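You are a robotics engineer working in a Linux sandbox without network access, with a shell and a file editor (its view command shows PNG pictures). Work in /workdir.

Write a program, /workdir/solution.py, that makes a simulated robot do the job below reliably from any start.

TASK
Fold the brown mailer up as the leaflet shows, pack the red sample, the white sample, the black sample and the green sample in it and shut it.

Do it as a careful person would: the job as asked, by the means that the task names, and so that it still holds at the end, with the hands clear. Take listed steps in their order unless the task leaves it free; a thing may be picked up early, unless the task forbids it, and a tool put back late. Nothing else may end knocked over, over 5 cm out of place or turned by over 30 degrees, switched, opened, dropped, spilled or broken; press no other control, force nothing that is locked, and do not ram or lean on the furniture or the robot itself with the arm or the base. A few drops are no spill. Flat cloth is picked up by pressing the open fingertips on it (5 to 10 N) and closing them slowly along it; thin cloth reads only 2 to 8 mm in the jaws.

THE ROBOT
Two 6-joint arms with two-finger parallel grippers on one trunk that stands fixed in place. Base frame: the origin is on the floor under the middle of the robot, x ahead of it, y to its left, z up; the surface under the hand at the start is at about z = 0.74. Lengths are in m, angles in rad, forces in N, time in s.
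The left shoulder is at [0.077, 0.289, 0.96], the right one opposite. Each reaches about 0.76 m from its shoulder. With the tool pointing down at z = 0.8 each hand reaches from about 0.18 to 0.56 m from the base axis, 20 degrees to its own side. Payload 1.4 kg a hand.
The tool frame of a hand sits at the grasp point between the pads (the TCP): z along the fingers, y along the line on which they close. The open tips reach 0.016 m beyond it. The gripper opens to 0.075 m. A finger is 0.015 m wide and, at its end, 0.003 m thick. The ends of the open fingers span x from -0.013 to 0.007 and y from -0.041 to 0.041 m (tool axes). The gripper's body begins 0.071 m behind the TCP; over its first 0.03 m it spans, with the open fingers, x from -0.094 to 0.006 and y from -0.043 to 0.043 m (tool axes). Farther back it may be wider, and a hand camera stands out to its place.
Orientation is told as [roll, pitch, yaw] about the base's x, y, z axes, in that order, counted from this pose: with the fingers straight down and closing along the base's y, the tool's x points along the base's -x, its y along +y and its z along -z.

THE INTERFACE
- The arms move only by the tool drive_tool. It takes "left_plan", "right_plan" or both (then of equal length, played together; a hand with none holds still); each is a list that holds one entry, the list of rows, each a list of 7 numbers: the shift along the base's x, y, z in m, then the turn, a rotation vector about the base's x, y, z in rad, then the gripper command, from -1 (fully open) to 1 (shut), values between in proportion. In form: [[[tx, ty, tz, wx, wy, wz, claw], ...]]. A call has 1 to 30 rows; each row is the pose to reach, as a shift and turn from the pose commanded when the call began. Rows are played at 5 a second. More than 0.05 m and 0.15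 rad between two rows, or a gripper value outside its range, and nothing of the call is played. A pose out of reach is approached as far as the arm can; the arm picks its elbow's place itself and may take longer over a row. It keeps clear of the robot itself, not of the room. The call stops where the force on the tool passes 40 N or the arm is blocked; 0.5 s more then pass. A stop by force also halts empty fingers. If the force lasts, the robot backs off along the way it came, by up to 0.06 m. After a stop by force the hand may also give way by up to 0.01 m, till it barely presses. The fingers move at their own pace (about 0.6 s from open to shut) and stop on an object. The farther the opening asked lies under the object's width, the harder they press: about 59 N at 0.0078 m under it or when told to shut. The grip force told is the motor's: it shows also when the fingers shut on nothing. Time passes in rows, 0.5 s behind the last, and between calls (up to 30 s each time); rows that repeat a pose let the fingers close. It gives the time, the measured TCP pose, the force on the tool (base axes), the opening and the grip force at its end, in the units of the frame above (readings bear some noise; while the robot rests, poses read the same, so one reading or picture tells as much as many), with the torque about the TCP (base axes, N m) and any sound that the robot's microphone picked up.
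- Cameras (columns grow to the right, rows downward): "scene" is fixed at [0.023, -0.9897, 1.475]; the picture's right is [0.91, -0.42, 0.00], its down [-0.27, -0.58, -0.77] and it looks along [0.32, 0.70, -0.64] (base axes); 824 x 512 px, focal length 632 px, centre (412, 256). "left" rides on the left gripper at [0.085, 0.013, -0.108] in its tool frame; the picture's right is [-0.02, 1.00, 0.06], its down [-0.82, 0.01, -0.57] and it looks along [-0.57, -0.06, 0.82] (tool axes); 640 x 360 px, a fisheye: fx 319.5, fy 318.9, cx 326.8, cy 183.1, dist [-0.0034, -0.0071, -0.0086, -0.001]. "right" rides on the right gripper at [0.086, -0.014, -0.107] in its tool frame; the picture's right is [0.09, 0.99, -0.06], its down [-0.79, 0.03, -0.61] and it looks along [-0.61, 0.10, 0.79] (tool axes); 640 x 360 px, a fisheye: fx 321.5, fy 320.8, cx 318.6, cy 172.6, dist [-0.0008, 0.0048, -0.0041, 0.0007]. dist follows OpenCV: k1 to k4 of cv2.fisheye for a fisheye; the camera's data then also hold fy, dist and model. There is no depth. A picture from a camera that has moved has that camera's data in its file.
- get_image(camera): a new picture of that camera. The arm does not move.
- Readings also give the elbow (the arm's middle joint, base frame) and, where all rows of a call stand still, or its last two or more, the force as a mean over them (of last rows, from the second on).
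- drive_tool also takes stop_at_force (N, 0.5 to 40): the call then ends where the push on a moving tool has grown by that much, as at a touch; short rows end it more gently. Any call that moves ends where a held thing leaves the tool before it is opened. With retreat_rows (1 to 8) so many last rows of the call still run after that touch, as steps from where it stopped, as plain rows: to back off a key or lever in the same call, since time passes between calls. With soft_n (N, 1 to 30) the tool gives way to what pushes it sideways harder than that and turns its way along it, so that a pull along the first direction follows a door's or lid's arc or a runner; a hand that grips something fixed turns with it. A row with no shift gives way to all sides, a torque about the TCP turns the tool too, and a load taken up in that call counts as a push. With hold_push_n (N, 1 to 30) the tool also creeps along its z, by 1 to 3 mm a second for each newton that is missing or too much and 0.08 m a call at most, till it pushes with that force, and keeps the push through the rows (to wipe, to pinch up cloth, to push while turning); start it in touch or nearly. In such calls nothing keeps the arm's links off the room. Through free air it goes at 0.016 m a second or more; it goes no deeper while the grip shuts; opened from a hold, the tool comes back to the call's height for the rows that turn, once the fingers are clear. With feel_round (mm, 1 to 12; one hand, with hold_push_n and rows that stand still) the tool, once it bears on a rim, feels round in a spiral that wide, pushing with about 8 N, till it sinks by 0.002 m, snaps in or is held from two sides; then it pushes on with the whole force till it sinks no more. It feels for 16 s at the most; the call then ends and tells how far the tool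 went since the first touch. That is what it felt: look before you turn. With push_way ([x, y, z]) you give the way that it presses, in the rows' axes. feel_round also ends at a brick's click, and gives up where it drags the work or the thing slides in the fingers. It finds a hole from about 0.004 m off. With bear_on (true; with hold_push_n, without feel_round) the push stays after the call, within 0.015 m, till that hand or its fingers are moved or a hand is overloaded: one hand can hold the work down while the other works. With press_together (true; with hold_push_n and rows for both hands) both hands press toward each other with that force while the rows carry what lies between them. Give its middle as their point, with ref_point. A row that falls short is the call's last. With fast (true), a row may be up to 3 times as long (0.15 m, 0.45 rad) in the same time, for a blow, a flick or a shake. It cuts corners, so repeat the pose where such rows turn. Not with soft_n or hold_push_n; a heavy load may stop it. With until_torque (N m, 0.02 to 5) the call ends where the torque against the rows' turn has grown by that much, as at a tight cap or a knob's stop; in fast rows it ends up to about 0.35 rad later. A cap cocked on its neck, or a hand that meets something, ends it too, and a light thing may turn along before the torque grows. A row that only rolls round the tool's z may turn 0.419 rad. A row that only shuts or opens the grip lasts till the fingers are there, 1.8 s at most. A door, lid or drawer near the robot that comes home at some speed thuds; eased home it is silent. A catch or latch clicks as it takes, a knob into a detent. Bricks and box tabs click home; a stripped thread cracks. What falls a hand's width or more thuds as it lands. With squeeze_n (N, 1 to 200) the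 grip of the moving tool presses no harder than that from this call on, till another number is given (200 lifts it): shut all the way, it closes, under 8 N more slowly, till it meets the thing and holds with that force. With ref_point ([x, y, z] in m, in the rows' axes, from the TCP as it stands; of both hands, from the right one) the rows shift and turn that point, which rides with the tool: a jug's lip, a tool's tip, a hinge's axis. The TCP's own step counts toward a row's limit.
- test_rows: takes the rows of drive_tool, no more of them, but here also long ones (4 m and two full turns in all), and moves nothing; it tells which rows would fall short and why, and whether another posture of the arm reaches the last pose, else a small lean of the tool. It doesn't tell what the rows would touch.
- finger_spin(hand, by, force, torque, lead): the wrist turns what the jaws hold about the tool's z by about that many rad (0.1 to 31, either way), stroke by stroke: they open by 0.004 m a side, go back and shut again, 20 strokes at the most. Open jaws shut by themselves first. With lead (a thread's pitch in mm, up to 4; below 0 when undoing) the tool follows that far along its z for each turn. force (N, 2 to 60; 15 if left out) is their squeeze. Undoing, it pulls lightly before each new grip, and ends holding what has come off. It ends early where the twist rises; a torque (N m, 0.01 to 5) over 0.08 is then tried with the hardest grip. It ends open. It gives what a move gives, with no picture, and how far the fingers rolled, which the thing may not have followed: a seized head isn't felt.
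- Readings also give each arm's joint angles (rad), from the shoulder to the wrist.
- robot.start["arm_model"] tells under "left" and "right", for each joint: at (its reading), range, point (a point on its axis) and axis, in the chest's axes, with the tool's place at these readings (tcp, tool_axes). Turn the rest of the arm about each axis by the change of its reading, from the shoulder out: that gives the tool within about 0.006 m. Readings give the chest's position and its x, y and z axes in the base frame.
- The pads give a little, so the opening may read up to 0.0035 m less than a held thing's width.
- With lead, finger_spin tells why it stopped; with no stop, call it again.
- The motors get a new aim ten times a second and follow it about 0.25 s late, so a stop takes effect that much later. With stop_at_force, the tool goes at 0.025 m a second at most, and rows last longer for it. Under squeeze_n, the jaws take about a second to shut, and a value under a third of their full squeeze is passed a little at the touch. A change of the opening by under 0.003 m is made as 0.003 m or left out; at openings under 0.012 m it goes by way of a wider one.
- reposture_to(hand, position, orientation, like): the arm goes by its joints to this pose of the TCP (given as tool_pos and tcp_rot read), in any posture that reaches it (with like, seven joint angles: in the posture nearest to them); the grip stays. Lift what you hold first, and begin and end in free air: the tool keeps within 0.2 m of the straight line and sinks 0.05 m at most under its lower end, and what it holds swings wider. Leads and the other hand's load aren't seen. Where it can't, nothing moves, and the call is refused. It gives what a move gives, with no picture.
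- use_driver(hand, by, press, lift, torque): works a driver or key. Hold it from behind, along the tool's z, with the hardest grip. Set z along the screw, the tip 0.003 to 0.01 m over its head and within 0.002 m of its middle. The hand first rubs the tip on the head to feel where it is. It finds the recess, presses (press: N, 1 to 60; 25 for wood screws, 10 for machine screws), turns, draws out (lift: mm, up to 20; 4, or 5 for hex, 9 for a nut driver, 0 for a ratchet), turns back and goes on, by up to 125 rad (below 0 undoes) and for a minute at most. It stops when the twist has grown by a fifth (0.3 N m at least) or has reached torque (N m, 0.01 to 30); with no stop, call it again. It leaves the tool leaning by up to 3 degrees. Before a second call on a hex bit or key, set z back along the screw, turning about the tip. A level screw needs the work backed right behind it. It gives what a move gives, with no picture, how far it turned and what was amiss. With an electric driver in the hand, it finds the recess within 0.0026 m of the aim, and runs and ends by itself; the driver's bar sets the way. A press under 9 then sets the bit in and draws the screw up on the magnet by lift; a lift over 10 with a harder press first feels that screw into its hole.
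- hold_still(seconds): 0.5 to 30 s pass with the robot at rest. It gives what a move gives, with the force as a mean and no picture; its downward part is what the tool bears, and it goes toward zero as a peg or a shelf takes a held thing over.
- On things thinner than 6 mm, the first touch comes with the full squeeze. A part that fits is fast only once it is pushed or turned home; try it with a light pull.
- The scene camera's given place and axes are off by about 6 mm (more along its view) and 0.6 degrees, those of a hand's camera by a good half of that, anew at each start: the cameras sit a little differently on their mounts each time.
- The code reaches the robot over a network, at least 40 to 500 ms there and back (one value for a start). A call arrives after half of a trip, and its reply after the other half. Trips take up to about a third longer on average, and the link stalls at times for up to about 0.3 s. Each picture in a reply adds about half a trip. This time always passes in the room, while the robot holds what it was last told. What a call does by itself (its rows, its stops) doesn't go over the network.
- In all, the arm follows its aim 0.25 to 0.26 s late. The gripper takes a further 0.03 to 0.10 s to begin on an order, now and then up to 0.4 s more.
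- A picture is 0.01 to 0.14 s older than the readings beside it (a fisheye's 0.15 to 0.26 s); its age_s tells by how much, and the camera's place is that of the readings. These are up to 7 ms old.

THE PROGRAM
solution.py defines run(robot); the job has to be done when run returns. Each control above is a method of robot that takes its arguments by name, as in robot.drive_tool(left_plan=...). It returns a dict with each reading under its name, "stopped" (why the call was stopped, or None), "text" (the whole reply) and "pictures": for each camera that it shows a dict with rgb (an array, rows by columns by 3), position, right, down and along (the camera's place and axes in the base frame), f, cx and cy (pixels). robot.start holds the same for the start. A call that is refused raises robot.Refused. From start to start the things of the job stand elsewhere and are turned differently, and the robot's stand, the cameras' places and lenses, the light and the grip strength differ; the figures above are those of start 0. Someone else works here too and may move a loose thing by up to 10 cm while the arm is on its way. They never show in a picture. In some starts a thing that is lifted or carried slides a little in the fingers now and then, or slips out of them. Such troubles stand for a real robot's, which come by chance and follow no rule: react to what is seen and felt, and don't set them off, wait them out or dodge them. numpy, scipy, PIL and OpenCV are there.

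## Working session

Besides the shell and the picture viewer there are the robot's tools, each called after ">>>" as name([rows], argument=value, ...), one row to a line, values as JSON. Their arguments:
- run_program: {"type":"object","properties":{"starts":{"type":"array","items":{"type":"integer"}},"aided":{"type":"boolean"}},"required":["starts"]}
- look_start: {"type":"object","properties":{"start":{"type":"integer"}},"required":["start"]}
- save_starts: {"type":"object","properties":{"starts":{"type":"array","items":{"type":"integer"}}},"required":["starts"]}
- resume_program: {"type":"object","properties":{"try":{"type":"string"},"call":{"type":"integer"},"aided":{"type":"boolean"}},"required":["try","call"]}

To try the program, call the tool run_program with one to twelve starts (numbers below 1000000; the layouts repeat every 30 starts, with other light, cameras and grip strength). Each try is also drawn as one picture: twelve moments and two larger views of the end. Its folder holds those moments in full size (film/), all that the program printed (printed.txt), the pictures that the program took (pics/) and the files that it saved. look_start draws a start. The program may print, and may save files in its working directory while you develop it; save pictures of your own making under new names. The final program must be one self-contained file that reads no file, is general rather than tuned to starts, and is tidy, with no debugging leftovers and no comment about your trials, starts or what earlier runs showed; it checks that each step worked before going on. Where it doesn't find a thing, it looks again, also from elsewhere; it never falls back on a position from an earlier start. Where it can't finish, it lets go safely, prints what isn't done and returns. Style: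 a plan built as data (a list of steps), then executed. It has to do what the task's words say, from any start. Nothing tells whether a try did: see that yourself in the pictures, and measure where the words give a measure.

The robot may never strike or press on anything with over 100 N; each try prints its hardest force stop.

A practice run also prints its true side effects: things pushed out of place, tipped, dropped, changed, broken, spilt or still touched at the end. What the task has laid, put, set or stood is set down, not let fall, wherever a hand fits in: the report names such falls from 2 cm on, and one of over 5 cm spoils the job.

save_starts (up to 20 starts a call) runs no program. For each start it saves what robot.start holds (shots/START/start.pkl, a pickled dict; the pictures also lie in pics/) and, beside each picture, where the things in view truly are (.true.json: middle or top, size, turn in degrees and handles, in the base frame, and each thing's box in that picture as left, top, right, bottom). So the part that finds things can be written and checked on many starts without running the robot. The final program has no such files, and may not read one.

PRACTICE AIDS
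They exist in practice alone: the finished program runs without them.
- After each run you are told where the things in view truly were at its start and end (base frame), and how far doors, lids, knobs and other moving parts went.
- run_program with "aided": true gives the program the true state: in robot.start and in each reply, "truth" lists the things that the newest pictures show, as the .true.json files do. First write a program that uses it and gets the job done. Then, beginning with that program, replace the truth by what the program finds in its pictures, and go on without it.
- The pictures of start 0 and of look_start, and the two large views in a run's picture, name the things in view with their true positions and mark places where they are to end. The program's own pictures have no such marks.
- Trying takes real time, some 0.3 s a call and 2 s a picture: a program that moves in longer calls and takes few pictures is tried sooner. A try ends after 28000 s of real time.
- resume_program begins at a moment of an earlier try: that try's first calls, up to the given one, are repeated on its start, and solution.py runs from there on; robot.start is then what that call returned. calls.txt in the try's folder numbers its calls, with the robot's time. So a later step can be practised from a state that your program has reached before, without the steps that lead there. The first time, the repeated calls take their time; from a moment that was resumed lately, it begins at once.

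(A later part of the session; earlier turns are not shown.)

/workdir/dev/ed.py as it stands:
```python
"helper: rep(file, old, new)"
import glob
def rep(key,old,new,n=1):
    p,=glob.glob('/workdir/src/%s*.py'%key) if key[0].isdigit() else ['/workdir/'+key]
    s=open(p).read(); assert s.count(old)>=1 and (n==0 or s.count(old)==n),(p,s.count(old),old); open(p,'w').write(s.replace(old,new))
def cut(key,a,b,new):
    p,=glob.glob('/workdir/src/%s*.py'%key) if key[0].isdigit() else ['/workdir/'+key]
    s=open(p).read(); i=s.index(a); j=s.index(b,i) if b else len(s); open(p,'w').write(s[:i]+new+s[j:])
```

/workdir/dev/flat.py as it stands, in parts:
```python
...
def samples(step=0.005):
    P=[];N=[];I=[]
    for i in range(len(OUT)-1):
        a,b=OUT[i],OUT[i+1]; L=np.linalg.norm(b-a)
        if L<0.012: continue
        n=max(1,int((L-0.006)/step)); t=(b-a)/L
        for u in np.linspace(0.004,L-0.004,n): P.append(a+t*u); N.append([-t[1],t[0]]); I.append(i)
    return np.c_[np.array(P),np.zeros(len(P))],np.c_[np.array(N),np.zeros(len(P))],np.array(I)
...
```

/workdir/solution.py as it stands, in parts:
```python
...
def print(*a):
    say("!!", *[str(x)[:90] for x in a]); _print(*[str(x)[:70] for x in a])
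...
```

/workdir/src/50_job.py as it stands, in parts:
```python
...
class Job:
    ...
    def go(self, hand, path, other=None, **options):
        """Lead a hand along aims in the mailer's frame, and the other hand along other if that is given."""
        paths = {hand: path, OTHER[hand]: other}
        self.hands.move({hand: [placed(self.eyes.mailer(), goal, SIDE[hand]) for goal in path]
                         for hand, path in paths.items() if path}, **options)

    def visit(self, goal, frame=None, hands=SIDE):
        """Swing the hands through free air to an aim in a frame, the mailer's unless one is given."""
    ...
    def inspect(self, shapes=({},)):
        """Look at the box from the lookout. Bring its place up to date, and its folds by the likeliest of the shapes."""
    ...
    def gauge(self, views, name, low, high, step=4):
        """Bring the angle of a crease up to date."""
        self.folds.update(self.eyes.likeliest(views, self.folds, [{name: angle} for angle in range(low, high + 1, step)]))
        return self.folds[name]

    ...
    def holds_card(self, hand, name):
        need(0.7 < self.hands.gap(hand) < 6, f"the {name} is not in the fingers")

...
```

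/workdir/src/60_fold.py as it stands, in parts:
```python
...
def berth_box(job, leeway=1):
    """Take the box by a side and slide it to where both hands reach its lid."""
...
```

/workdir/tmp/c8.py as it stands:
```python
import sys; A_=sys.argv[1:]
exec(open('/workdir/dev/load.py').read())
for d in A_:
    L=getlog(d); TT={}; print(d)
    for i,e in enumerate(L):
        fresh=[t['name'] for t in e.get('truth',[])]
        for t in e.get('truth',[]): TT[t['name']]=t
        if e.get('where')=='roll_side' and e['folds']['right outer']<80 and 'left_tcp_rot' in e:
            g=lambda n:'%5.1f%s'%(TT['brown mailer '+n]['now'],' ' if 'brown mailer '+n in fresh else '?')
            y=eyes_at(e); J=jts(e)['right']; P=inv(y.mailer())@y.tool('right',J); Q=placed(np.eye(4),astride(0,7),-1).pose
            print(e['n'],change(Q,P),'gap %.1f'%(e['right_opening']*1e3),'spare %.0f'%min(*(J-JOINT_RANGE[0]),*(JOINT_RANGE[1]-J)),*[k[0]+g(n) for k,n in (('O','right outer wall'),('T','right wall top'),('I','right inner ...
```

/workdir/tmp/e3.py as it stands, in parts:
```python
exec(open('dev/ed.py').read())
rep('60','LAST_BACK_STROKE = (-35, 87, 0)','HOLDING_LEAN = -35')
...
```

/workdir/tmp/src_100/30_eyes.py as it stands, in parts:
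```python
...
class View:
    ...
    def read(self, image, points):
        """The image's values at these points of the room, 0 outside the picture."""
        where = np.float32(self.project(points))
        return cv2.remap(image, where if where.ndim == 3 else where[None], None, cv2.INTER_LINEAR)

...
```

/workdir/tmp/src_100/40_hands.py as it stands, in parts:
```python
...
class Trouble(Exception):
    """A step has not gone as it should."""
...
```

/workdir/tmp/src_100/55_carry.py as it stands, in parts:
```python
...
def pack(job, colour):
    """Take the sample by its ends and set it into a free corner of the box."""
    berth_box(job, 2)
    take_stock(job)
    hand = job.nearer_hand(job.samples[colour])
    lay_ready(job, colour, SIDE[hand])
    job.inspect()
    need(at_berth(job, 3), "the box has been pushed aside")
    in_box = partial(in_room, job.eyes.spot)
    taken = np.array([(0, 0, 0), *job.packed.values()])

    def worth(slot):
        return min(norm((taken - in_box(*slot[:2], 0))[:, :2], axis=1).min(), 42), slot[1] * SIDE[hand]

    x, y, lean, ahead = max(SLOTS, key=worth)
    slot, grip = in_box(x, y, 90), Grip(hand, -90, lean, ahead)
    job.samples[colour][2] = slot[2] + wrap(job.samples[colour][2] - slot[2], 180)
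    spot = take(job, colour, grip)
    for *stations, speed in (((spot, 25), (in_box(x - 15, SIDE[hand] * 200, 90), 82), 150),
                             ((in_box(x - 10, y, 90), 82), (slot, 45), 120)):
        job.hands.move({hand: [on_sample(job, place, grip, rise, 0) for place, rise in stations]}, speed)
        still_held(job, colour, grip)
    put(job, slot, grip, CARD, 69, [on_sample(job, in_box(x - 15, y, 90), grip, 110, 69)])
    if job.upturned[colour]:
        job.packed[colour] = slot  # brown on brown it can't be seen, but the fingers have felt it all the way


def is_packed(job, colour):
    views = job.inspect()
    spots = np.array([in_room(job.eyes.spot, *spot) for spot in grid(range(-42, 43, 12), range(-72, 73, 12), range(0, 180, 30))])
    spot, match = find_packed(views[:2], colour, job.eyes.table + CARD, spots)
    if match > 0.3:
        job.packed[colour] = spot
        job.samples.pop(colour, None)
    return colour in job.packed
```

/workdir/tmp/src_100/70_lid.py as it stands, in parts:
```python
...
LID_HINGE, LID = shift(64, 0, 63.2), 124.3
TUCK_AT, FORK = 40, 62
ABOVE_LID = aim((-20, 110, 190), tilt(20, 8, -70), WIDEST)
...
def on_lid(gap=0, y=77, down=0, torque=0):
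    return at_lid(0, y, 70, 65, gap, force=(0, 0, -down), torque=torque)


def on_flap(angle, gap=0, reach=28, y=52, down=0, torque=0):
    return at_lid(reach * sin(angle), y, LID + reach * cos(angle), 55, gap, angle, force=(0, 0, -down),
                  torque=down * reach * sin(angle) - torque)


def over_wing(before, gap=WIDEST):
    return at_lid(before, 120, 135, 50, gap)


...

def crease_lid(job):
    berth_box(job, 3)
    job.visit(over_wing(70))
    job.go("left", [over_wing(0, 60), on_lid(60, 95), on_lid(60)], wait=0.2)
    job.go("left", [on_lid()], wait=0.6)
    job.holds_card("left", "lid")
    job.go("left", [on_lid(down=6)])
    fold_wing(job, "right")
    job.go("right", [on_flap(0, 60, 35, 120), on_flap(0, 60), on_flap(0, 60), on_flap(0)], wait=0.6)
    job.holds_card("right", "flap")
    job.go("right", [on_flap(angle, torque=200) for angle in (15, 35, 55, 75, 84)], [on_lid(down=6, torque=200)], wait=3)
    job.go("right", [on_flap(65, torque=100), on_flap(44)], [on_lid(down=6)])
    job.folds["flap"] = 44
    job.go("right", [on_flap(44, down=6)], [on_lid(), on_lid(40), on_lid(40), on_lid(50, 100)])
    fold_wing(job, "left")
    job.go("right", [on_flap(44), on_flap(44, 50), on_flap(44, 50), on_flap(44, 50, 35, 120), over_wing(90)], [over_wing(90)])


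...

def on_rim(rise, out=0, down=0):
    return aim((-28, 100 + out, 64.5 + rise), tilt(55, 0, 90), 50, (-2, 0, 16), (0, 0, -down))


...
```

```bash
cd /workdir && cat > tmp/e.py <<'E'
exec(open('dev/ed.py').read())
rep('55','''    if job.upturned[colour]:
        job.packed[colour] = slot  # brown on brown it can't be seen, but the fingers have felt it all the way


def is_packed(job, colour):
''','''    job.packed[colour] = slot


def is_packed(job, colour):
    """Look into the box. Where the picture leaves doubt, as with brown on brown, go by what the fingers have felt."""
''')
rep('55','''    if match > 0.3:
        job.packed[colour] = spot
        job.samples.pop(colour, None)
''','''    if match > 0.45:
        job.packed[colour] = spot
        job.samples.pop(colour, None)
    elif match < 0.2 and not job.upturned[colour]:
        job.packed.pop(colour, None)
''')
cut('70','def crease_lid(job):','def on_rim(','''def grip_flap(job):
    at = partial(on_flap, job.folds["flap"])
    job.go("right", [at(60, 35, 120), at(60), at(60), at()], wait=0.6)
    job.holds_card("right", "flap")


def crease_lid(job):
    """Fold the right wing, the flap and the left wing; the hand that is not folding steadies the lid."""
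    berth_box(job, 3)
    job.visit(over_wing(70))
    bent = partial(on_flap, FLAP_KEEPS)
    if job.folds["flap"]:
        grip_flap(job)
        job.go("right", [bent(down=6)])
    else:
        job.go("left", [over_wing(0, 60), on_lid(60, 95), on_lid(60)], wait=0.2)
        job.go("left", [on_lid()], wait=0.6)
        job.holds_card("left", "lid")
        job.go("left", [on_lid(down=6)])
        fold_wing(job, "right")
        grip_flap(job)
        job.go("right", [on_flap(angle, torque=200) for angle in (15, 35, 55, 75, 84)], [on_lid(down=6, torque=200)],
               wait=3)
        job.go("right", [on_flap(65, torque=100), bent()], [on_lid(down=6)])
        job.folds["flap"] = FLAP_KEEPS
        job.go("right", [bent(down=6)], [on_lid(), on_lid(40), on_lid(40), on_lid(50, 100)])
    fold_wing(job, "left")
    job.go("right", [bent(), bent(50), bent(50), bent(50, 35, 120), over_wing(90)], [over_wing(90)])


def lid_creased(job):
    job.gauge(job.inspect(), "lid", -6, 6, 2)
    return all(job.folds[name] for name in ("right wing", "flap", "left wing"))


''')
rep('70','TUCK_AT, FORK = 40, 62','FLAP_KEEPS = 44  # the angle to which the flap springs back\nTUCK_AT, FORK = 40, 62')
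E
python tmp/e.py; cat > dev/x6.py <<'E'

_fw = fold_wing; _once = []
def fold_wing(job, hand):
    if hand == "left" and not _once:
        _once.append(1); at = behind_wing
        job.go(hand, [over_wing(0, 16), over_wing(-27, 16), at(0, 44, 16, 18)])
        job.go(hand, [at(0, 44, 26), at(10, 44, 40, push=2.5), at(30, 44, 60, push=2.5), at(50, 44, 75, push=2.5), at(70, 44, 70, push=3), at(60, 60, 75)], speed=60)
        raise Trouble("test")
    _fw(job, hand)
E
dev/build from=101_start153:286 dev/x6.py
```

```text
resume runs/101_start153 286 step 18
```

>>> resume_program(try="101_start153", call=286, aided=true)

```text
start 153: the program ran to its end; ended at 707 s after 55 calls; force stops 0; side effects: none; picture: runs/105_start153/film.png
truly, at the start (base frame, m): brown mailer middle [0.397, -0.002, 0.733], turned -102.0 degrees; red sample middle [0.539, -0.301, 0.74], turned -39.0 degrees; brown mailer inside top [0.401, -0.002, 0.734], turned -102.0 degrees; white sample middle [0.499, 0.277, 0.74], turned -39.0 degrees; black sample middle [0.399, 0.39, 0.74], turned -125.0 degrees; green sample middle [0.45, -0.414, 0.74], turned 31.0 degrees; brown mailer right front ear middle [0.278, -0.107, 0.733], turned to -0.0 degrees (shut 90.0, open 0.0); brown mailer right outer wall middle [0.369, -0.134, 0.733], turned to 0.0 degrees (shut 90.0, open 0.0); brown mailer right wall top middle [0.361, -0.168, 0.733], turned to 0.0 degrees (shut 90.0, open 0.0); brown mailer right inner wall middle [0.354, -0.201, 0.733], turned to 0.0 degrees (shut 90.0, open 0.0); brown mailer front wall middle [0.304, 0.019, 0.733], turned to 0.0 degrees (shut 90.0, open 0.0); brown mailer right back ear middle [0.462, -0.147, 0.733], turned to 0.0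 degrees (shut 90.0, open 0.0); brown mailer back wall middle [0.491, -0.022, 0.733], turned to -0.0 degrees (shut 90.0, open 0.0); brown mailer left front ear middle [0.333, 0.144, 0.733], turned to -0.0 degrees (shut 90.0, open 0.0); brown mailer right lid wing middle [0.559, -0.155, 0.733], turned to 0.0 degrees (shut 90.0, open 0.0); brown mailer left outer wall middle [0.426, 0.13, 0.733], turned to 0.0 degrees (shut 90.0, open 0.0)
truly, at the end (base frame, m): brown mailer left wall top middle [0.372, 0.1, 0.796], turned to 89.0 degrees (shut 90.0, open 0.0); brown mailer right wall top middle [0.381, -0.1, 0.796], turned to 89.7 degrees (shut 90.0, open 0.0); brown mailer left lid wing middle [0.373, 0.091, 0.77], turned to 90.9 degrees (shut 90.0, open 0.0); brown mailer right lid wing middle [0.38, -0.091, 0.77], turned to 92.1 degrees (shut 90.0, open 0.0); brown mailer left outer wall middle [0.372, 0.103, 0.765], turned to 89.6 degrees (shut 90.0, open 0.0); brown mailer right outer wall middle [0.381, -0.104, 0.765], turned to 89.6 degrees (shut 90.0, open 0.0); brown mailer left inner wall middle [0.372, 0.096, 0.765], turned to 90.4 degrees (shut 90.0, open 0.0); brown mailer right inner wall middle [0.38, -0.096, 0.765], turned to 89.6 degrees (shut 90.0, open 0.0); brown mailer lid middle [0.377, 0.0, 0.794], turned to 91.0 degrees (shut 90.0, open 0.0); brown mailer front wall middle [0.312, -0.003, 0.764], turned to 89.2 degrees (shut 90.0, open 0.0); brown mailer tuck flap middle [0.315, -0.003, 0.763], turned to 88.6 degrees (shut 90.0, open 0.0); brown mailer back wall middle [0.44, 0.002, 0.765], turned to 91.2 degrees (shut 90.0, open 0.0); white spirit bottle middle [0.291, -0.559, 0.855], turned 115.0 degrees
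truly, parts that move: brown mailer right front ear turns from 90 (shut) to 0 (open) degrees: -0 at the start, -0 to 90.7 on the way, 89.6 at the end; brown mailer right outer wall turns from 90 (shut) to 0 (open) degrees: 0 at the start, 0 to 90.3 on the way, 89.6 at the end; brown mailer right wall top turns from 90 (shut) to 0 (open) degrees: 0 at the start, 0 to 97.6 on the way, 89.7 at the end; brown mailer right inner wall turns from 90 (shut) to 0 (open) degrees: 0 at the start, 0 to 105.3 on the way, 89.6 at the end; brown mailer front wall turns from 90 (shut) to 0 (open) degrees: 0 at the start, 0 to 91.8 on the way, 89.2 at the end; brown mailer right back ear turns from 90 (shut) to 0 (open) degrees: 0 at the start, 0 to 91.1 on the way, 89.6 at the end; brown mailer back wall turns from 90 (shut) to 0 (open) degrees: -0 at the start, -0 to 91.2 on the way, 91.2 at the end; brown mailer left front ear turns from 90 (shut) to 0 (open) degrees: -0 at the start, -0 to 93.2 on the way, 89.6 at the end
fold the wings and the flap: test
The mailer is folded, packed and shut.
```

```bash
cd /workdir && cat runs/105*/out.txt | cut -c1-200; dev/build from=101_start166:149 last=12
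```

```text
!! fold the wings and the flap: test
#326 667s 18 fold the wings and the f | [377  -1   3 735] err[ 1.  -1.4  0.5  2. ] TK44 lW91 lO90 lT89 lI90 rW92 rO90 rT90 rI90
#341 707s 19 shut the lid | [377  -1   2 735] err[ 0.9 -1.3  0.5  2. ] F89 B91 LID91 TK89
!! The mailer is folded, packed and shut.
real 244s cpu 3s
resume runs/101_start166 149 step 10
```

>>> resume_program(try="101_start166", call=149, aided=true)

```text
start 166: the program ran to its end; ended at 532 s after 76 calls; force stops 0; side effects: none; picture: runs/106_start166/film.png
truly, at the start (base frame, m): brown mailer middle [0.371, 0.135, 0.747], turned -84.0 degrees; red sample middle [0.417, 0.43, 0.754], turned 26.0 degrees; brown mailer inside top [0.375, 0.135, 0.748], turned -84.0 degrees; white sample middle [0.504, -0.138, 0.754], turned -66.0 degrees; black sample middle [0.584, 0.416, 0.754], turned -100.0 degrees; green sample middle [0.381, -0.239, 0.754], turned 178.0 degrees; brown mailer right front ear middle [0.291, -0.003, 0.747], turned to -0.0 degrees (shut 90.0, open 0.0); brown mailer right outer wall middle [0.385, 0.001, 0.747], turned to 0.0 degrees (shut 90.0, open 0.0); brown mailer right wall top middle [0.389, -0.034, 0.747], turned to 0.0 degrees (shut 90.0, open 0.0); brown mailer right inner wall middle [0.393, -0.068, 0.747], turned to 0.0 degrees (shut 90.0, open 0.0); brown mailer front wall middle [0.276, 0.125, 0.747], turned to 0.0 degrees (shut 90.0, open 0.0); brown mailer right back ear middle [0.478, 0.017, 0.747], turned to 0.0 degrees (shut 90.0, open 0.0); brown mailer back wall middle [0.466, 0.145, 0.747], turned to -0.0 degrees (shut 90.0, open 0.0); brown mailer left inner wall middle [0.349, 0.338, 0.747], turned to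 0.0 degrees (shut 90.0, open 0.0); brown mailer left front ear middle [0.264, 0.253, 0.747], turned to -0.0 degrees (shut 90.0, open 0.0); wood stain tin middle [0.567, 0.63, 0.804], turned 79.0 degrees
truly, at the end (base frame, m): brown mailer middle [0.387, 0.019, 0.747], turned -90.0 degrees; red sample middle [0.461, 0.434, 0.754], turned 26.0 degrees; brown mailer inside top [0.391, 0.019, 0.748], turned -90.0 degrees; white sample middle [0.519, -0.239, 0.754], turned 14.0 degrees; black sample middle [0.584, 0.416, 0.754], turned -100.0 degrees; green sample middle [0.37, -0.313, 0.754], turned -142.0 degrees; brown mailer left wall top middle [0.387, 0.12, 0.81], turned to 89.2 degrees (shut 90.0, open 0.0); brown mailer right wall top middle [0.388, -0.081, 0.81], turned to 85.0 degrees (shut 90.0, open 0.0); brown mailer left lid wing middle [0.453, 0.135, 0.874], turned to 0.0 degrees (shut 90.0, open 0.0); brown mailer right lid wing middle [0.454, -0.096, 0.874], turned to -1.4 degrees (shut 90.0, open 0.0); brown mailer right front ear middle [0.352, -0.081, 0.778], turned to 89.6 degrees (shut 90.0, open 0.0); brown mailer left outer wall middle [0.387, 0.123, 0.779], turned to 89.6 degrees (shut 90.0, open 0.0); brown mailer right outer wall middle [0.388, -0.084, 0.779], turned to 89.6 degrees (shut 90.0, open 0.0); brown mailer left inner wall middle [0.387, 0.116, 0.779], turned to 90.2 degrees (shut 90.0, open 0.0); brown mailer right inner wall middle [0.388, -0.077, 0.779], turned to 94.4 degrees (shut 90.0, open 0.0); brown mailer tuck flap middle [0.454, 0.02, 0.963], turned to -0.0 degrees (shut 90.0, open 0.0)
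truly, parts that move: brown mailer right front ear turns from 90 (shut) to 0 (open) degrees: -0 at the start, -0 to 90.7 on the way, 89.6 at the end; brown mailer right outer wall turns from 90 (shut) to 0 (open) degrees: 0 at the start, 0 to 90.4 on the way, 89.6 at the end; brown mailer right wall top turns from 90 (shut) to 0 (open) degrees: 0 at the start, -0.2 to 85.1 on the way, 85 at the end; brown mailer right inner wall turns from 90 (shut) to 0 (open) degrees: 0 at the start, 0 to 110.3 on the way, 94.4 at the end; brown mailer front wall turns from 90 (shut) to 0 (open) degrees: 0 at the start, 0 to 92.1 on the way, 89.2 at the end; brown mailer right back ear turns from 90 (shut) to 0 (open) degrees: 0 at the start, 0 to 91 on the way, 89.6 at the end; brown mailer back wall turns from 90 (shut) to 0 (open) degrees: -0 at the start, -0 to 91.7 on the way, 89.2 at the end; brown mailer left inner wall turns from 90 (shut) to 0 (open) degrees: 0 at the start, 0 to 109.4 on the way, 90.2 at the end
The mailer is folded, packed and shut.
```

```bash
cd /workdir && cat runs/106*/out.txt | cut -c1-200
```

```text
   #198 heard: click, click
#204 482s 10 stand the walls up and l | [397  77   7 747] err[ 0.4 -1.7  0.4 -0.2] F89 lfe90 lbe88 rfe90 rbe90 rO90 rT85 rI94
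   #210 heard: click, click
#217 514s 11 lock the left side | [399  77   7 747] err[ 1.  -0.5  0.1 -0.2] lO90 lT90 lI89
#225 530s 12 set the box straight for | [388  19   0 747] err[ 1.   0.1  0.3 -0.2]
!! The mailer is folded, packed and shut.
real 407s cpu 3s
```

```bash
cd /workdir
python tmp/c8.py 106_start166 | cut -c1-150; dev/build final; awk 'length>120{print FILENAME":"FNR": "length": "$0}' src/*.py; python -m pyflakes solution.py 2>&1 | head; python - <<'E'
import ast,re
s=open('/workdir/solution.py').read(); t=ast.parse(s); names=set()
for n in ast.walk(t):
    if isinstance(n,(ast.FunctionDef,ast.ClassDef)): names.add(n.name)
    if isinstance(n,ast.Name): names.add(n.id)
    if isinstance(n,ast.arg): names.add(n.arg)
    if isinstance(n,ast.alias): names.add(n.asname or n.name)
import builtins
print([n for n in names if len(re.findall(r'\b%s\b'%n,s))<2 and not hasattr(builtins,n)])
for f in ast.walk(t):
    if isinstance(f,ast.FunctionDef):
        st={n.id for n in ast.walk(f) if isinstance(n,ast.Name) and isinstance(n.ctx,ast.Store)}|{a.arg for a in f.args.args}; ld={n.id for n in ast.walk(f) if isinstance(n,ast.Name) and isinstance(n.ctx,ast.Load)}
        if st-ld-{'_','self'}: print(f.name,st-ld)
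E
sed -n 1,50p src/10_arm.py
```

```text
106_start166
189 [-24.4   6.8  62.9  -0.3  16.7  -0.1] gap 71.9 spare 60 O 85.6  T 72.1  I 24.0  F 92.1? B 91.7? f 89.5  b 89.8  
190 [-5.5  8.8  2.4 -0.8  1.4  0.5] gap 33.9 spare 62 O 88.4  T 77.1  I 80.1  F 92.1? B 91.3  f 89.5  b 89.5  
191 [-4.3 -2.2  3.7 -0.2  1.1  0.2] gap 8.4 spare 60 O 90.1  T 69.8  I110.3  F 92.1? B 91.3? f 89.7  b 89.7  
192 [-5.9 -2.7  1.7 -0.4  1.4  0.4] gap 9.0 spare 59 O 90.0  T 70.8  I109.2  F 92.1? B 91.3? f 89.6  b 89.6  
193 [-5.7 -1.   1.9 -0.2  1.2  0.6] gap 13.3 spare 59 O 90.4  T 69.0  I109.6  F 92.1? B 91.3? f 90.0  b 90.0  
194 [-2.1  4.2  4.2 -0.   0.6  0.5] gap 22.3 spare 60 O 89.2  T 68.7  I 98.8  F 92.1? B 91.3  f 89.6  b 89.6  
195 [-2.1  4.2  4.1 -0.   0.6  0.5] gap 22.3 spare 60 O 89.1  T 69.1  I 98.5  F 92.1? B 87.5  f 89.6  b 89.6  
196 [-0.7 -1.6  4.6 -0.3  0.4 -0.1] gap 8.4 spare 60 O 90.0  T 71.2  I109.0  F 92.1? B 87.5? f 89.6  b 89.6  
197 [-2.8 -1.6  2.  -0.4  0.7  0.3] gap 9.0 spare 60 O 89.9  T 73.5  I106.6  F 92.1? B 87.5? f 89.6  b 89.6  
198 [-3.  -0.3  0.5 -0.1  1.   0.5] gap 13.0 spare 60 O 90.4  T 83.5  I 95.8  F 92.1? B 87.5? f 90.1  b 90.1  click
src/30_eyes.py:158: 124:         arm[12:14, 3:6] += 2.3 * np.array([(4.3, 0, 0), (0, 1.6, -0.75)])  # wrist offsets turn the tips more than move them
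src/30_eyes.py:262: 125:                 by_state = slopes(lambda state: change(np.eye(4), back @ inv(self.mailer(state)) @ self.camera(view, state)),
src/35_table.py:109: 121:             plain = (np.hypot(*np.gradient(light)) < 0.022) & (abs(warmth) < 0.24) & (abs(green) < 0.08) & (light > -0.9)
src/35_table.py:114: 125:             weight = view.read(cv2.erode(shown, np.ones((5, 5))), cells) * view.focal[0] * rays[..., 2] / (rays ** 2).sum(-1)
src/35_table.py:121: 121:             """On lines of this slope: how sharply the bare top ends, and where, toward the robot and toward the wall."""
src/40_hands.py:32: 123:     return Aim(frame @ mirror @ goal.pose @ mirror, goal.gap, np.r_[axes @ goal.wrench[:3], side * axes @ goal.wrench[3:]])
src/40_hands.py:80: 121:         return View(camera, picture, {hand: self.joints(hand) for hand in SIDE}, {hand: self.gap(hand) for hand in SIDE})
src/50_job.py:62: 121:         """Look at the box from the lookout. Bring its place up to date, and its folds by the likeliest of the shapes."""
src/50_job.py:75: 122:         self.folds.update(self.eyes.likeliest(views, self.folds, [{name: angle} for angle in range(low, high + 1, step)]))
src/55_carry.py:169: 129:     spots = np.array([in_room(job.eyes.spot, *spot) for spot in grid(range(-42, 43, 12), range(-72, 73, 12), range(0, 180, 30))])
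src/57_slide.py:7: 128: FINGERS = np.vstack([grid(range(-135, 330, 15), range(-180, 181, 15), [0]), grid(range(-45, 20, 15), range(-315, 316, 15), [0]),
src/57_slide.py:20: 129:     return np.vstack([glide(a, b, np.linspace(0, 1, 2 + int(norm((b - a) * (1, 1, 4)) / 15))) for a, b in zip(route, route[1:])])
src/57_slide.py:71: 127:         costs = norm(places - spot[:2], axis=1) / 2 + norm(places - (400, SIDE[hand] * 300), axis=1) - 3 * np.minimum(room, 25)
src/57_slide.py:72: 122:         choices = [places[some][costs[some].argsort()[:60:3]] for some in ((room > least) for least in (0, -8, -16, -24))]
src/57_slide.py:86: 129:         costs = norm((tracks[..., :2] - (380, side * 115)) * (1, 1.5), axis=-1) + 5 * np.maximum(50 - job.table.inset(tracks), 0)
src/57_slide.py:89: 125:         downs[hand] = [aim(track[0] + (0, 0, z), lean, force=(0, 0, -push)) for z, push in ((60, 0), (8, 0), (2, 0), (0, 8))]
src/57_slide.py:90: 123:         pulls[hand] = [aim(b, lean, force=5 * (b - a) / (norm(b - a) + 0.1) - (0, 0, 8)) for a, b in zip(track, track[1:])]
src/60_fold.py:79: 121:     return aim(carry(shift(64 * way, 100) @ bend, (reach * way, 0, height)), bend @ tilt(0, lean), gap, (0, 0, 4 + rise),
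src/60_fold.py:225: 127:         job.go(hand, [rolling(*row, 0) for row in ((235, 52, 42), (220, 48, 52), (200, 46, 65), (180, 44, 75), (130, 60, 75))])
src/70_lid.py:37: 121:     job.go(hand, [at(0, 44, 26), at(10, 44, 40, push=2.5), at(30, 44, 60, push=2.5), at(50, 44, 75, push=2.5)], speed=60)
src/70_lid.py:134: 125:         job.go("right", [pressing(job.folds["lid"], 0, 0, off=off) for off in (50, 20, 2)] + [pressing(90, -4, 6)], speed=50)
python3.13: No module named pyflakes
['run']
# ---------------------------------------------------------------- the arms

SIDE = {"left": 1, "right": -1}
OTHER = {"left": "right", "right": "left"}
DOWN = np.diag([-1.0, 1, -1, 1])
UPPER_ARM, FOREARM, ELBOW_BEND, WRIST = 264, 252.2, 13.76, 74
WRIST_TO_TOOL = shift(44, 0, 166.7)
JOINT_RANGE = np.array([(-143, 143), (-88, 118), (2, 175), (-88, 88), (-88, 88), (-118, 118)]).T
JOINT_MIDDLE = np.array([0, 40, 86, 40, 0, 0])
JOINT_STIFFNESS = np.radians([80e3, 80e3, 80e3, 10e3, 10e3, 10e3])
JOINT_LAG = np.array([0.27, 0.27, 0.27, 0.3, 0.25, 0.3])
WIDEST = 75
TIP = (2, 0, 16)


def arm_base(hand):
    return shift(60, 300 * SIDE[hand], 960)


def links(hand, joints):
    """The poses of the six joints and of the tool."""
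    poses = [arm_base(hand) @ turn(z=joints[0])]
    for link in (shift(x=20) @ turn(y=joints[1]),
                 shift(z=UPPER_ARM) @ turn(y=joints[2] - ELBOW_BEND),
                 shift(z=FOREARM) @ turn(y=joints[3] + ELBOW_BEND),
                 shift(z=WRIST) @ turn(x=joints[4]),
                 turn(z=joints[5]),
                 WRIST_TO_TOOL):
        poses.append(poses[-1] @ link)
    return poses


def joints_for(hand, pose):
    """The joint angles for a pose of the tool, and about how many degrees they have to spare."""
    wrist = inv(arm_base(hand)) @ pose @ inv(WRIST_TO_TOOL)
    swing = atan(wrist[1, 3], wrist[0, 3])
    wrist = turn(z=-swing) @ wrist
    pitch = atan(wrist[0, 2], wrist[2, 2]) % 360
    out, up = wrist[0, 3] - 20 - WRIST * sin(pitch), wrist[2, 3] - WRIST * cos(pitch)
    bend = (out ** 2 + up ** 2 - UPPER_ARM ** 2 - FOREARM ** 2) / (2 * UPPER_ARM * FOREARM)
    bend = np.degrees(np.arccos(np.clip(bend, -1, 1)))
    shoulder = atan(out, up) - atan(FOREARM * sin(bend), UPPER_ARM + FOREARM * cos(bend))
    elbow = bend + ELBOW_BEND
    joints = np.array([swing, shoulder, elbow, pitch - shoulder - elbow,
                       atan(-wrist[1, 2], norm(wrist[1, :2])), atan(wrist[1, 0], wrist[1, 1])])
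    stretch = (UPPER_ARM + FOREARM - np.hypot(out, up)) / 2
    return joints, min(*(joints - JOINT_RANGE[0]), *(JOINT_RANGE[1] - joints), stretch)


def joint_torques(hand, joints, wrench):
```

```bash
cd /workdir && ls && wc -l src/*.py && awk 'length>120{print FILENAME":"FNR": "$0}' src/*.py
```

```text
dev
pics
runs
shots
solution.py
src
start0
tmp
  102 src/00_head.py
   85 src/10_arm.py
   73 src/20_mailer.py
  295 src/30_eyes.py
  151 src/35_table.py
  162 src/40_hands.py
  157 src/50_job.py
  178 src/55_carry.py
  125 src/57_slide.py
  287 src/60_fold.py
  145 src/70_lid.py
   44 src/80_plan.py
 1804 total
src/30_eyes.py:158:         arm[12:14, 3:6] += 2.3 * np.array([(4.3, 0, 0), (0, 1.6, -0.75)])  # wrist offsets turn the tips more than move them
src/30_eyes.py:262:                 by_state = slopes(lambda state: change(np.eye(4), back @ inv(self.mailer(state)) @ self.camera(view, state)),
src/35_table.py:109:             plain = (np.hypot(*np.gradient(light)) < 0.022) & (abs(warmth) < 0.24) & (abs(green) < 0.08) & (light > -0.9)
src/35_table.py:114:             weight = view.read(cv2.erode(shown, np.ones((5, 5))), cells) * view.focal[0] * rays[..., 2] / (rays ** 2).sum(-1)
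src/35_table.py:121:             """On lines of this slope: how sharply the bare top ends, and where, toward the robot and toward the wall."""
src/40_hands.py:32:     return Aim(frame @ mirror @ goal.pose @ mirror, goal.gap, np.r_[axes @ goal.wrench[:3], side * axes @ goal.wrench[3:]])
src/40_hands.py:80:         return View(camera, picture, {hand: self.joints(hand) for hand in SIDE}, {hand: self.gap(hand) for hand in SIDE})
src/50_job.py:62:         """Look at the box from the lookout. Bring its place up to date, and its folds by the likeliest of the shapes."""
src/50_job.py:75:         self.folds.update(self.eyes.likeliest(views, self.folds, [{name: angle} for angle in range(low, high + 1, step)]))
src/55_carry.py:169:     spots = np.array([in_room(job.eyes.spot, *spot) for spot in grid(range(-42, 43, 12), range(-72, 73, 12), range(0, 180, 30))])
src/57_slide.py:7: FINGERS = np.vstack([grid(range(-135, 330, 15), range(-180, 181, 15), [0]), grid(range(-45, 20, 15), range(-315, 316, 15), [0]),
src/57_slide.py:20:     return np.vstack([glide(a, b, np.linspace(0, 1, 2 + int(norm((b - a) * (1, 1, 4)) / 15))) for a, b in zip(route, route[1:])])
src/57_slide.py:71:         costs = norm(places - spot[:2], axis=1) / 2 + norm(places - (400, SIDE[hand] * 300), axis=1) - 3 * np.minimum(room, 25)
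src/57_slide.py:72:         choices = [places[some][costs[some].argsort()[:60:3]] for some in ((room > least) for least in (0, -8, -16, -24))]
src/57_slide.py:86:         costs = norm((tracks[..., :2] - (380, side * 115)) * (1, 1.5), axis=-1) + 5 * np.maximum(50 - job.table.inset(tracks), 0)
src/57_slide.py:89:         downs[hand] = [aim(track[0] + (0, 0, z), lean, force=(0, 0, -push)) for z, push in ((60, 0), (8, 0), (2, 0), (0, 8))]
src/57_slide.py:90:         pulls[hand] = [aim(b, lean, force=5 * (b - a) / (norm(b - a) + 0.1) - (0, 0, 8)) for a, b in zip(track, track[1:])]
src/60_fold.py:79:     return aim(carry(shift(64 * way, 100) @ bend, (reach * way, 0, height)), bend @ tilt(0, lean), gap, (0, 0, 4 + rise),
src/60_fold.py:225:         job.go(hand, [rolling(*row, 0) for row in ((235, 52, 42), (220, 48, 52), (200, 46, 65), (180, 44, 75), (130, 60, 75))])
src/70_lid.py:37:     job.go(hand, [at(0, 44, 26), at(10, 44, 40, push=2.5), at(30, 44, 60, push=2.5), at(50, 44, 75, push=2.5)], speed=60)
src/70_lid.py:134:         job.go("right", [pressing(job.folds["lid"], 0, 0, off=off) for off in (50, 20, 2)] + [pressing(90, -4, 6)], speed=50)
```

```bash
cd /workdir && cat src/00_head.py src/10_arm.py src/20_mailer.py
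```

```text
"""Fold a flat mailer into a box, pack four samples in it and shut it.

The job is the list of steps that make_plan() returns, at the end of this file.
Lengths are in mm, angles in degrees, forces in N and torques in N mm; a pose is a 4 x 4 matrix.
The mailer's frame has its origin in the middle of the floor panel, x toward the lid and z up.
Moves on the mailer are written for the left hand and mirrored for the right one.
"""
import re
from collections import namedtuple
from contextlib import suppress
from copy import copy
from functools import lru_cache, partial
from itertools import product

import cv2
import numpy as np
from numpy.linalg import inv, norm, solve
from scipy import ndimage
from scipy.linalg import block_diag
from scipy.spatial import cKDTree

# ---------------------------------------------------------------- geometry


def cos(angle):
    return np.cos(np.radians(angle))


def sin(angle):
    return np.sin(np.radians(angle))


def atan(y, x):
    return np.degrees(np.arctan2(y, x))


def wrap(angle, period=360):
    return (angle + period / 2) % period - period / 2


def ramp(values, zero, one):
    return np.clip((values - zero) / (one - zero), 0, 1)


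def shift(x=0, y=0, z=0):
    pose = np.eye(4)
    pose[:3, 3] = x, y, z
    return pose


def turn(x=0, y=0, z=0):
    """The pose that turns by this rotation vector."""
    pose = np.eye(4)
    pose[:3, :3] = cv2.Rodrigues(np.radians([x, y, z]))[0]
    return pose


def turn_of(pose):
    return np.degrees(cv2.Rodrigues(pose[:3, :3].copy())[0].ravel())


def nudge(six):
    return shift(*six[:3]) @ turn(*six[3:])


def change(first, second):
    """The shift and the turn, in the outer axes, that lead from one pose to another."""
    return np.r_[second[:3, 3] - first[:3, 3], turn_of(second @ inv(first))]


def between(first, second, share):
    step = change(first, second) * share
    pose = turn(*step[3:]) @ first
    pose[:3, 3] = first[:3, 3] + step[:3]
    return pose


def carry(pose, points):
    return np.asarray(points) @ pose[:3, :3].T + pose[:3, 3]


def lay_out(spots, points):
    """The points of a thing for each of many spots (x, y, yaw) on the table."""
    x, y, yaw = np.atleast_2d(spots).T[:, :, None]
    u, v, w = np.moveaxis(np.asarray(points, float), -1, 0)
    return np.stack([x + cos(yaw) * u - sin(yaw) * v, y + sin(yaw) * u + cos(yaw) * v, 0 * x + w], -1)


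def grid(*axes):
    return np.stack(np.meshgrid(*axes, indexing="ij"), -1).reshape(-1, len(axes)).astype(float)


def climb(score, spots, step, rounds):
    """The spot with the highest score, sought ever more finely round the best of the given ones."""
    around = grid(*[(-1, 0, 1)] * 3) * step
    for finer in 0.6 ** np.arange(rounds + 1):
        scores = np.concatenate([score(part) for part in np.array_split(spots, 1 + len(spots) // 2000)])
        best = spots[np.argsort(-scores)[:max(3, int(24 * finer), len(spots) // 50)]]
        spots = (best[:, None] + around * finer).reshape(-1, 3)
    return best[0], scores.max()


# ---------------------------------------------------------------- the arms

SIDE = {"left": 1, "right": -1}
OTHER = {"left": "right", "right": "left"}
DOWN = np.diag([-1.0, 1, -1, 1])
UPPER_ARM, FOREARM, ELBOW_BEND, WRIST = 264, 252.2, 13.76, 74
WRIST_TO_TOOL = shift(44, 0, 166.7)
JOINT_RANGE = np.array([(-143, 143), (-88, 118), (2, 175), (-88, 88), (-88, 88), (-118, 118)]).T
JOINT_MIDDLE = np.array([0, 40, 86, 40, 0, 0])
JOINT_STIFFNESS = np.radians([80e3, 80e3, 80e3, 10e3, 10e3, 10e3])
JOINT_LAG = np.array([0.27, 0.27, 0.27, 0.3, 0.25, 0.3])
WIDEST = 75
TIP = (2, 0, 16)


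def arm_base(hand):
    return shift(60, 300 * SIDE[hand], 960)


def links(hand, joints):
    """The poses of the six joints and of the tool."""
    poses = [arm_base(hand) @ turn(z=joints[0])]
    for link in (shift(x=20) @ turn(y=joints[1]),
                 shift(z=UPPER_ARM) @ turn(y=joints[2] - ELBOW_BEND),
                 shift(z=FOREARM) @ turn(y=joints[3] + ELBOW_BEND),
                 shift(z=WRIST) @ turn(x=joints[4]),
                 turn(z=joints[5]),
                 WRIST_TO_TOOL):
        poses.append(poses[-1] @ link)
    return poses


def joints_for(hand, pose):
    """The joint angles for a pose of the tool, and about how many degrees they have to spare."""
    wrist = inv(arm_base(hand)) @ pose @ inv(WRIST_TO_TOOL)
    swing = atan(wrist[1, 3], wrist[0, 3])
    wrist = turn(z=-swing) @ wrist
    pitch = atan(wrist[0, 2], wrist[2, 2]) % 360
    out, up = wrist[0, 3] - 20 - WRIST * sin(pitch), wrist[2, 3] - WRIST * cos(pitch)
    bend = (out ** 2 + up ** 2 - UPPER_ARM ** 2 - FOREARM ** 2) / (2 * UPPER_ARM * FOREARM)
    bend = np.degrees(np.arccos(np.clip(bend, -1, 1)))
    shoulder = atan(out, up) - atan(FOREARM * sin(bend), UPPER_ARM + FOREARM * cos(bend))
    elbow = bend + ELBOW_BEND
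    joints = np.array([swing, shoulder, elbow, pitch - shoulder - elbow,
                       atan(-wrist[1, 2], norm(wrist[1, :2])), atan(wrist[1, 0], wrist[1, 1])])
    stretch = (UPPER_ARM + FOREARM - np.hypot(out, up)) / 2
    return joints, min(*(joints - JOINT_RANGE[0]), *(JOINT_RANGE[1] - joints), stretch)


def joint_torques(hand, joints, wrench):
    *poses, tool = links(hand, joints)
    return np.array([pose[:3, axis] @ (np.cross(tool[:3, 3] - pose[:3, 3], wrench[:3]) + wrench[3:])
                     for pose, axis in zip(poses, (2, 1, 1, 1, 0, 2))])


@lru_cache(None)
def hand_balls(gap):
    """Balls (x, y, z, radius) that cover a hand, in its tool frame; the last two are the camera."""
    balls = []
    for z in range(12, -70, -9):
        half = 1.5 + 0.1 * (16 - z)
        back = np.interp(z, (-50, -47, -39, -22, 0, 16), (-93, -75, -55, -33, -13, -2))
        for x in np.linspace(3, back + 4, int(-back / 10) + 2):
            balls += [(x, side * (gap / 2 + half), z, np.hypot(half, 5)) for side in (1, -1)]
    balls += [(x, y, -78, 13) for x in np.linspace(-86, -2, 6) for y in np.linspace(-40, 40, 5)]
    balls += [(-44, 0, z, 31) for z in (-110, -130, -150, -175)]
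    return np.array(balls + [(10, 0, -123, 16), (40, 0, -123, 16), (87, -9, -117, 27), (87, 9, -117, 27)])


def before_trunk(balls):
    """About how far the balls keep out of the room that the robot guards before its trunk."""
    x, _, z, radius = balls.T
    return np.maximum(x - radius - 176, 2 * (z - radius - 865)).min()


def arm_balls(hand, pose, gap):
    """Balls that cover a hand and its arm."""
    _, shoulder, elbow, wrist, knuckle = links(hand, joints_for(hand, pose)[0])[:5]
    balls = hand_balls(round(gap)).copy()
    balls[:, :3] = carry(pose, balls[:, :3])
    bones = ((shoulder, elbow, 9), (elbow, wrist, 9), (wrist, knuckle, 3), (knuckle, knuckle @ shift(x=-65), 3))
    arm = [(*point, 40) for a, b, count in bones for point in np.linspace(a[:3, 3], b[:3, 3], count)]
    return np.r_[arm, balls]


# ---------------------------------------------------------------- the mailer and the samples

CARD = 3
SAMPLE = np.array([62, 42, 18])
COLOURS = ("red", "white", "black", "green")
Panel = namedtuple("Panel", "parent hinge outward corners")


def cut_blank():
    """The panels of the flat blank. Each hangs on its parent by a crease through the point hinge."""
    def whole(half):
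        return half + [(x, -y) for x, y in reversed(half)]

    panels = {
        "floor": Panel(None, None, None, whole([(-64, 103.2), (64, 103.2)])),
        "front": Panel("floor", (-64, 0), (-1, 0), whole([(-126.4, 100), (-64, 100)])),
        "back": Panel("floor", (64, 0), (1, 0), whole([(64, 100), (127.2, 100)])),
        "lid": Panel("back", (127.2, 0), (1, 0), whole([(127.2, 92), (251.5, 92)])),
        "flap": Panel("lid", (251.5, 0), (1, 0), whole([(251.5, 88), (293, 87), (303, 83), (308, 72)])),
    }
    for hand, side in SIDE.items():
        for name, parent, corners in (
                ("front ear", "front", [(-124.5, 100), (-121.5, 133), (-110, 159.7), (-67, 159.7), (-66, 100)]),
                ("back ear", "back", [(66, 100), (67, 159.7), (110, 159.7), (121.5, 133), (124.5, 100)]),
                ("outer", "floor", [(-64.5, 103.2), (-64.5, 166.2), (64.5, 166.2), (64.5, 103.2)]),
                ("top", f"{hand} outer", [(-60.5, 166.2), (-60.5, 173.1), (60.5, 173.1), (60.5, 166.2)]),
                ("inner", f"{hand} top", [(-60.5, 173.1), (-58.5, 233.2), (-45, 233.2), (-45, 236.1), (-22, 236.1),
                                          (-22, 233.2), (22, 233.2), (22, 236.1), (45, 236.1), (45, 233.2),
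                                          (58.5, 233.2), (60.5, 173.1)]),
                ("wing", "lid", [(129, 92), (131, 103), (138.5, 114), (148, 124), (163, 135), (182, 145.7),
                                 (226.5, 145.7), (244, 92)])):
            panels[f"{hand} {name}"] = Panel(parent, (0, side * corners[0][1]), (0, side),
                                             [(x, side * y) for x, y in corners])
    return panels


def trace(corners):
    """Points all round a panel, the way its edge runs at each, and their distance from a corner."""
    rows = []
    for a, b in zip(np.array(corners), np.roll(corners, -1, 0)):
        length = norm(b - a)
        for along in np.linspace(0, length, int(length / 5) + 1, endpoint=False):
            rows.append([*(a + (b - a) * along / length), 0, *((b - a) / length), 0, min(along, length - along)])
    rows = np.array(rows)
    return rows[:, :3], rows[:, 3:6], rows[:, 6]


PANELS = cut_blank()
BODY = ["floor", "front", "back"] + [f"{hand} {part}" for hand in SIDE for part in ("outer", "top")]
EDGES = {name: trace(panel.corners) for name, panel in PANELS.items()}


def panel_poses(folds):
    """Where the folds (panel: angle at its crease) take each panel from its place in the flat blank."""
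    poses = {"floor": np.eye(4)}
    for name, (parent, hinge, outward, _) in PANELS.items():
        if parent:
            angle = folds.get(name, 0)
            bend = turn(outward[1] * angle, -outward[0] * angle)
            poses[name] = poses[parent] @ shift(*hinge) @ bend @ shift(-hinge[0], -hinge[1])
    return poses


def card_points(folds, pitch):
    """Points spread evenly over the card."""
    flat = grid(np.arange(-120, 310, pitch), np.r_[-np.arange(pitch, 234, pitch), np.arange(0, 234, pitch)], [0])
    points = []
    for name, pose in panel_poses(folds).items():
        outline = np.float32(PANELS[name].corners)
        points.append(carry(pose, flat[[cv2.pointPolygonTest(outline, (x, y), False) > 0 for x, y, _ in flat]]))
    return np.vstack(points)
```

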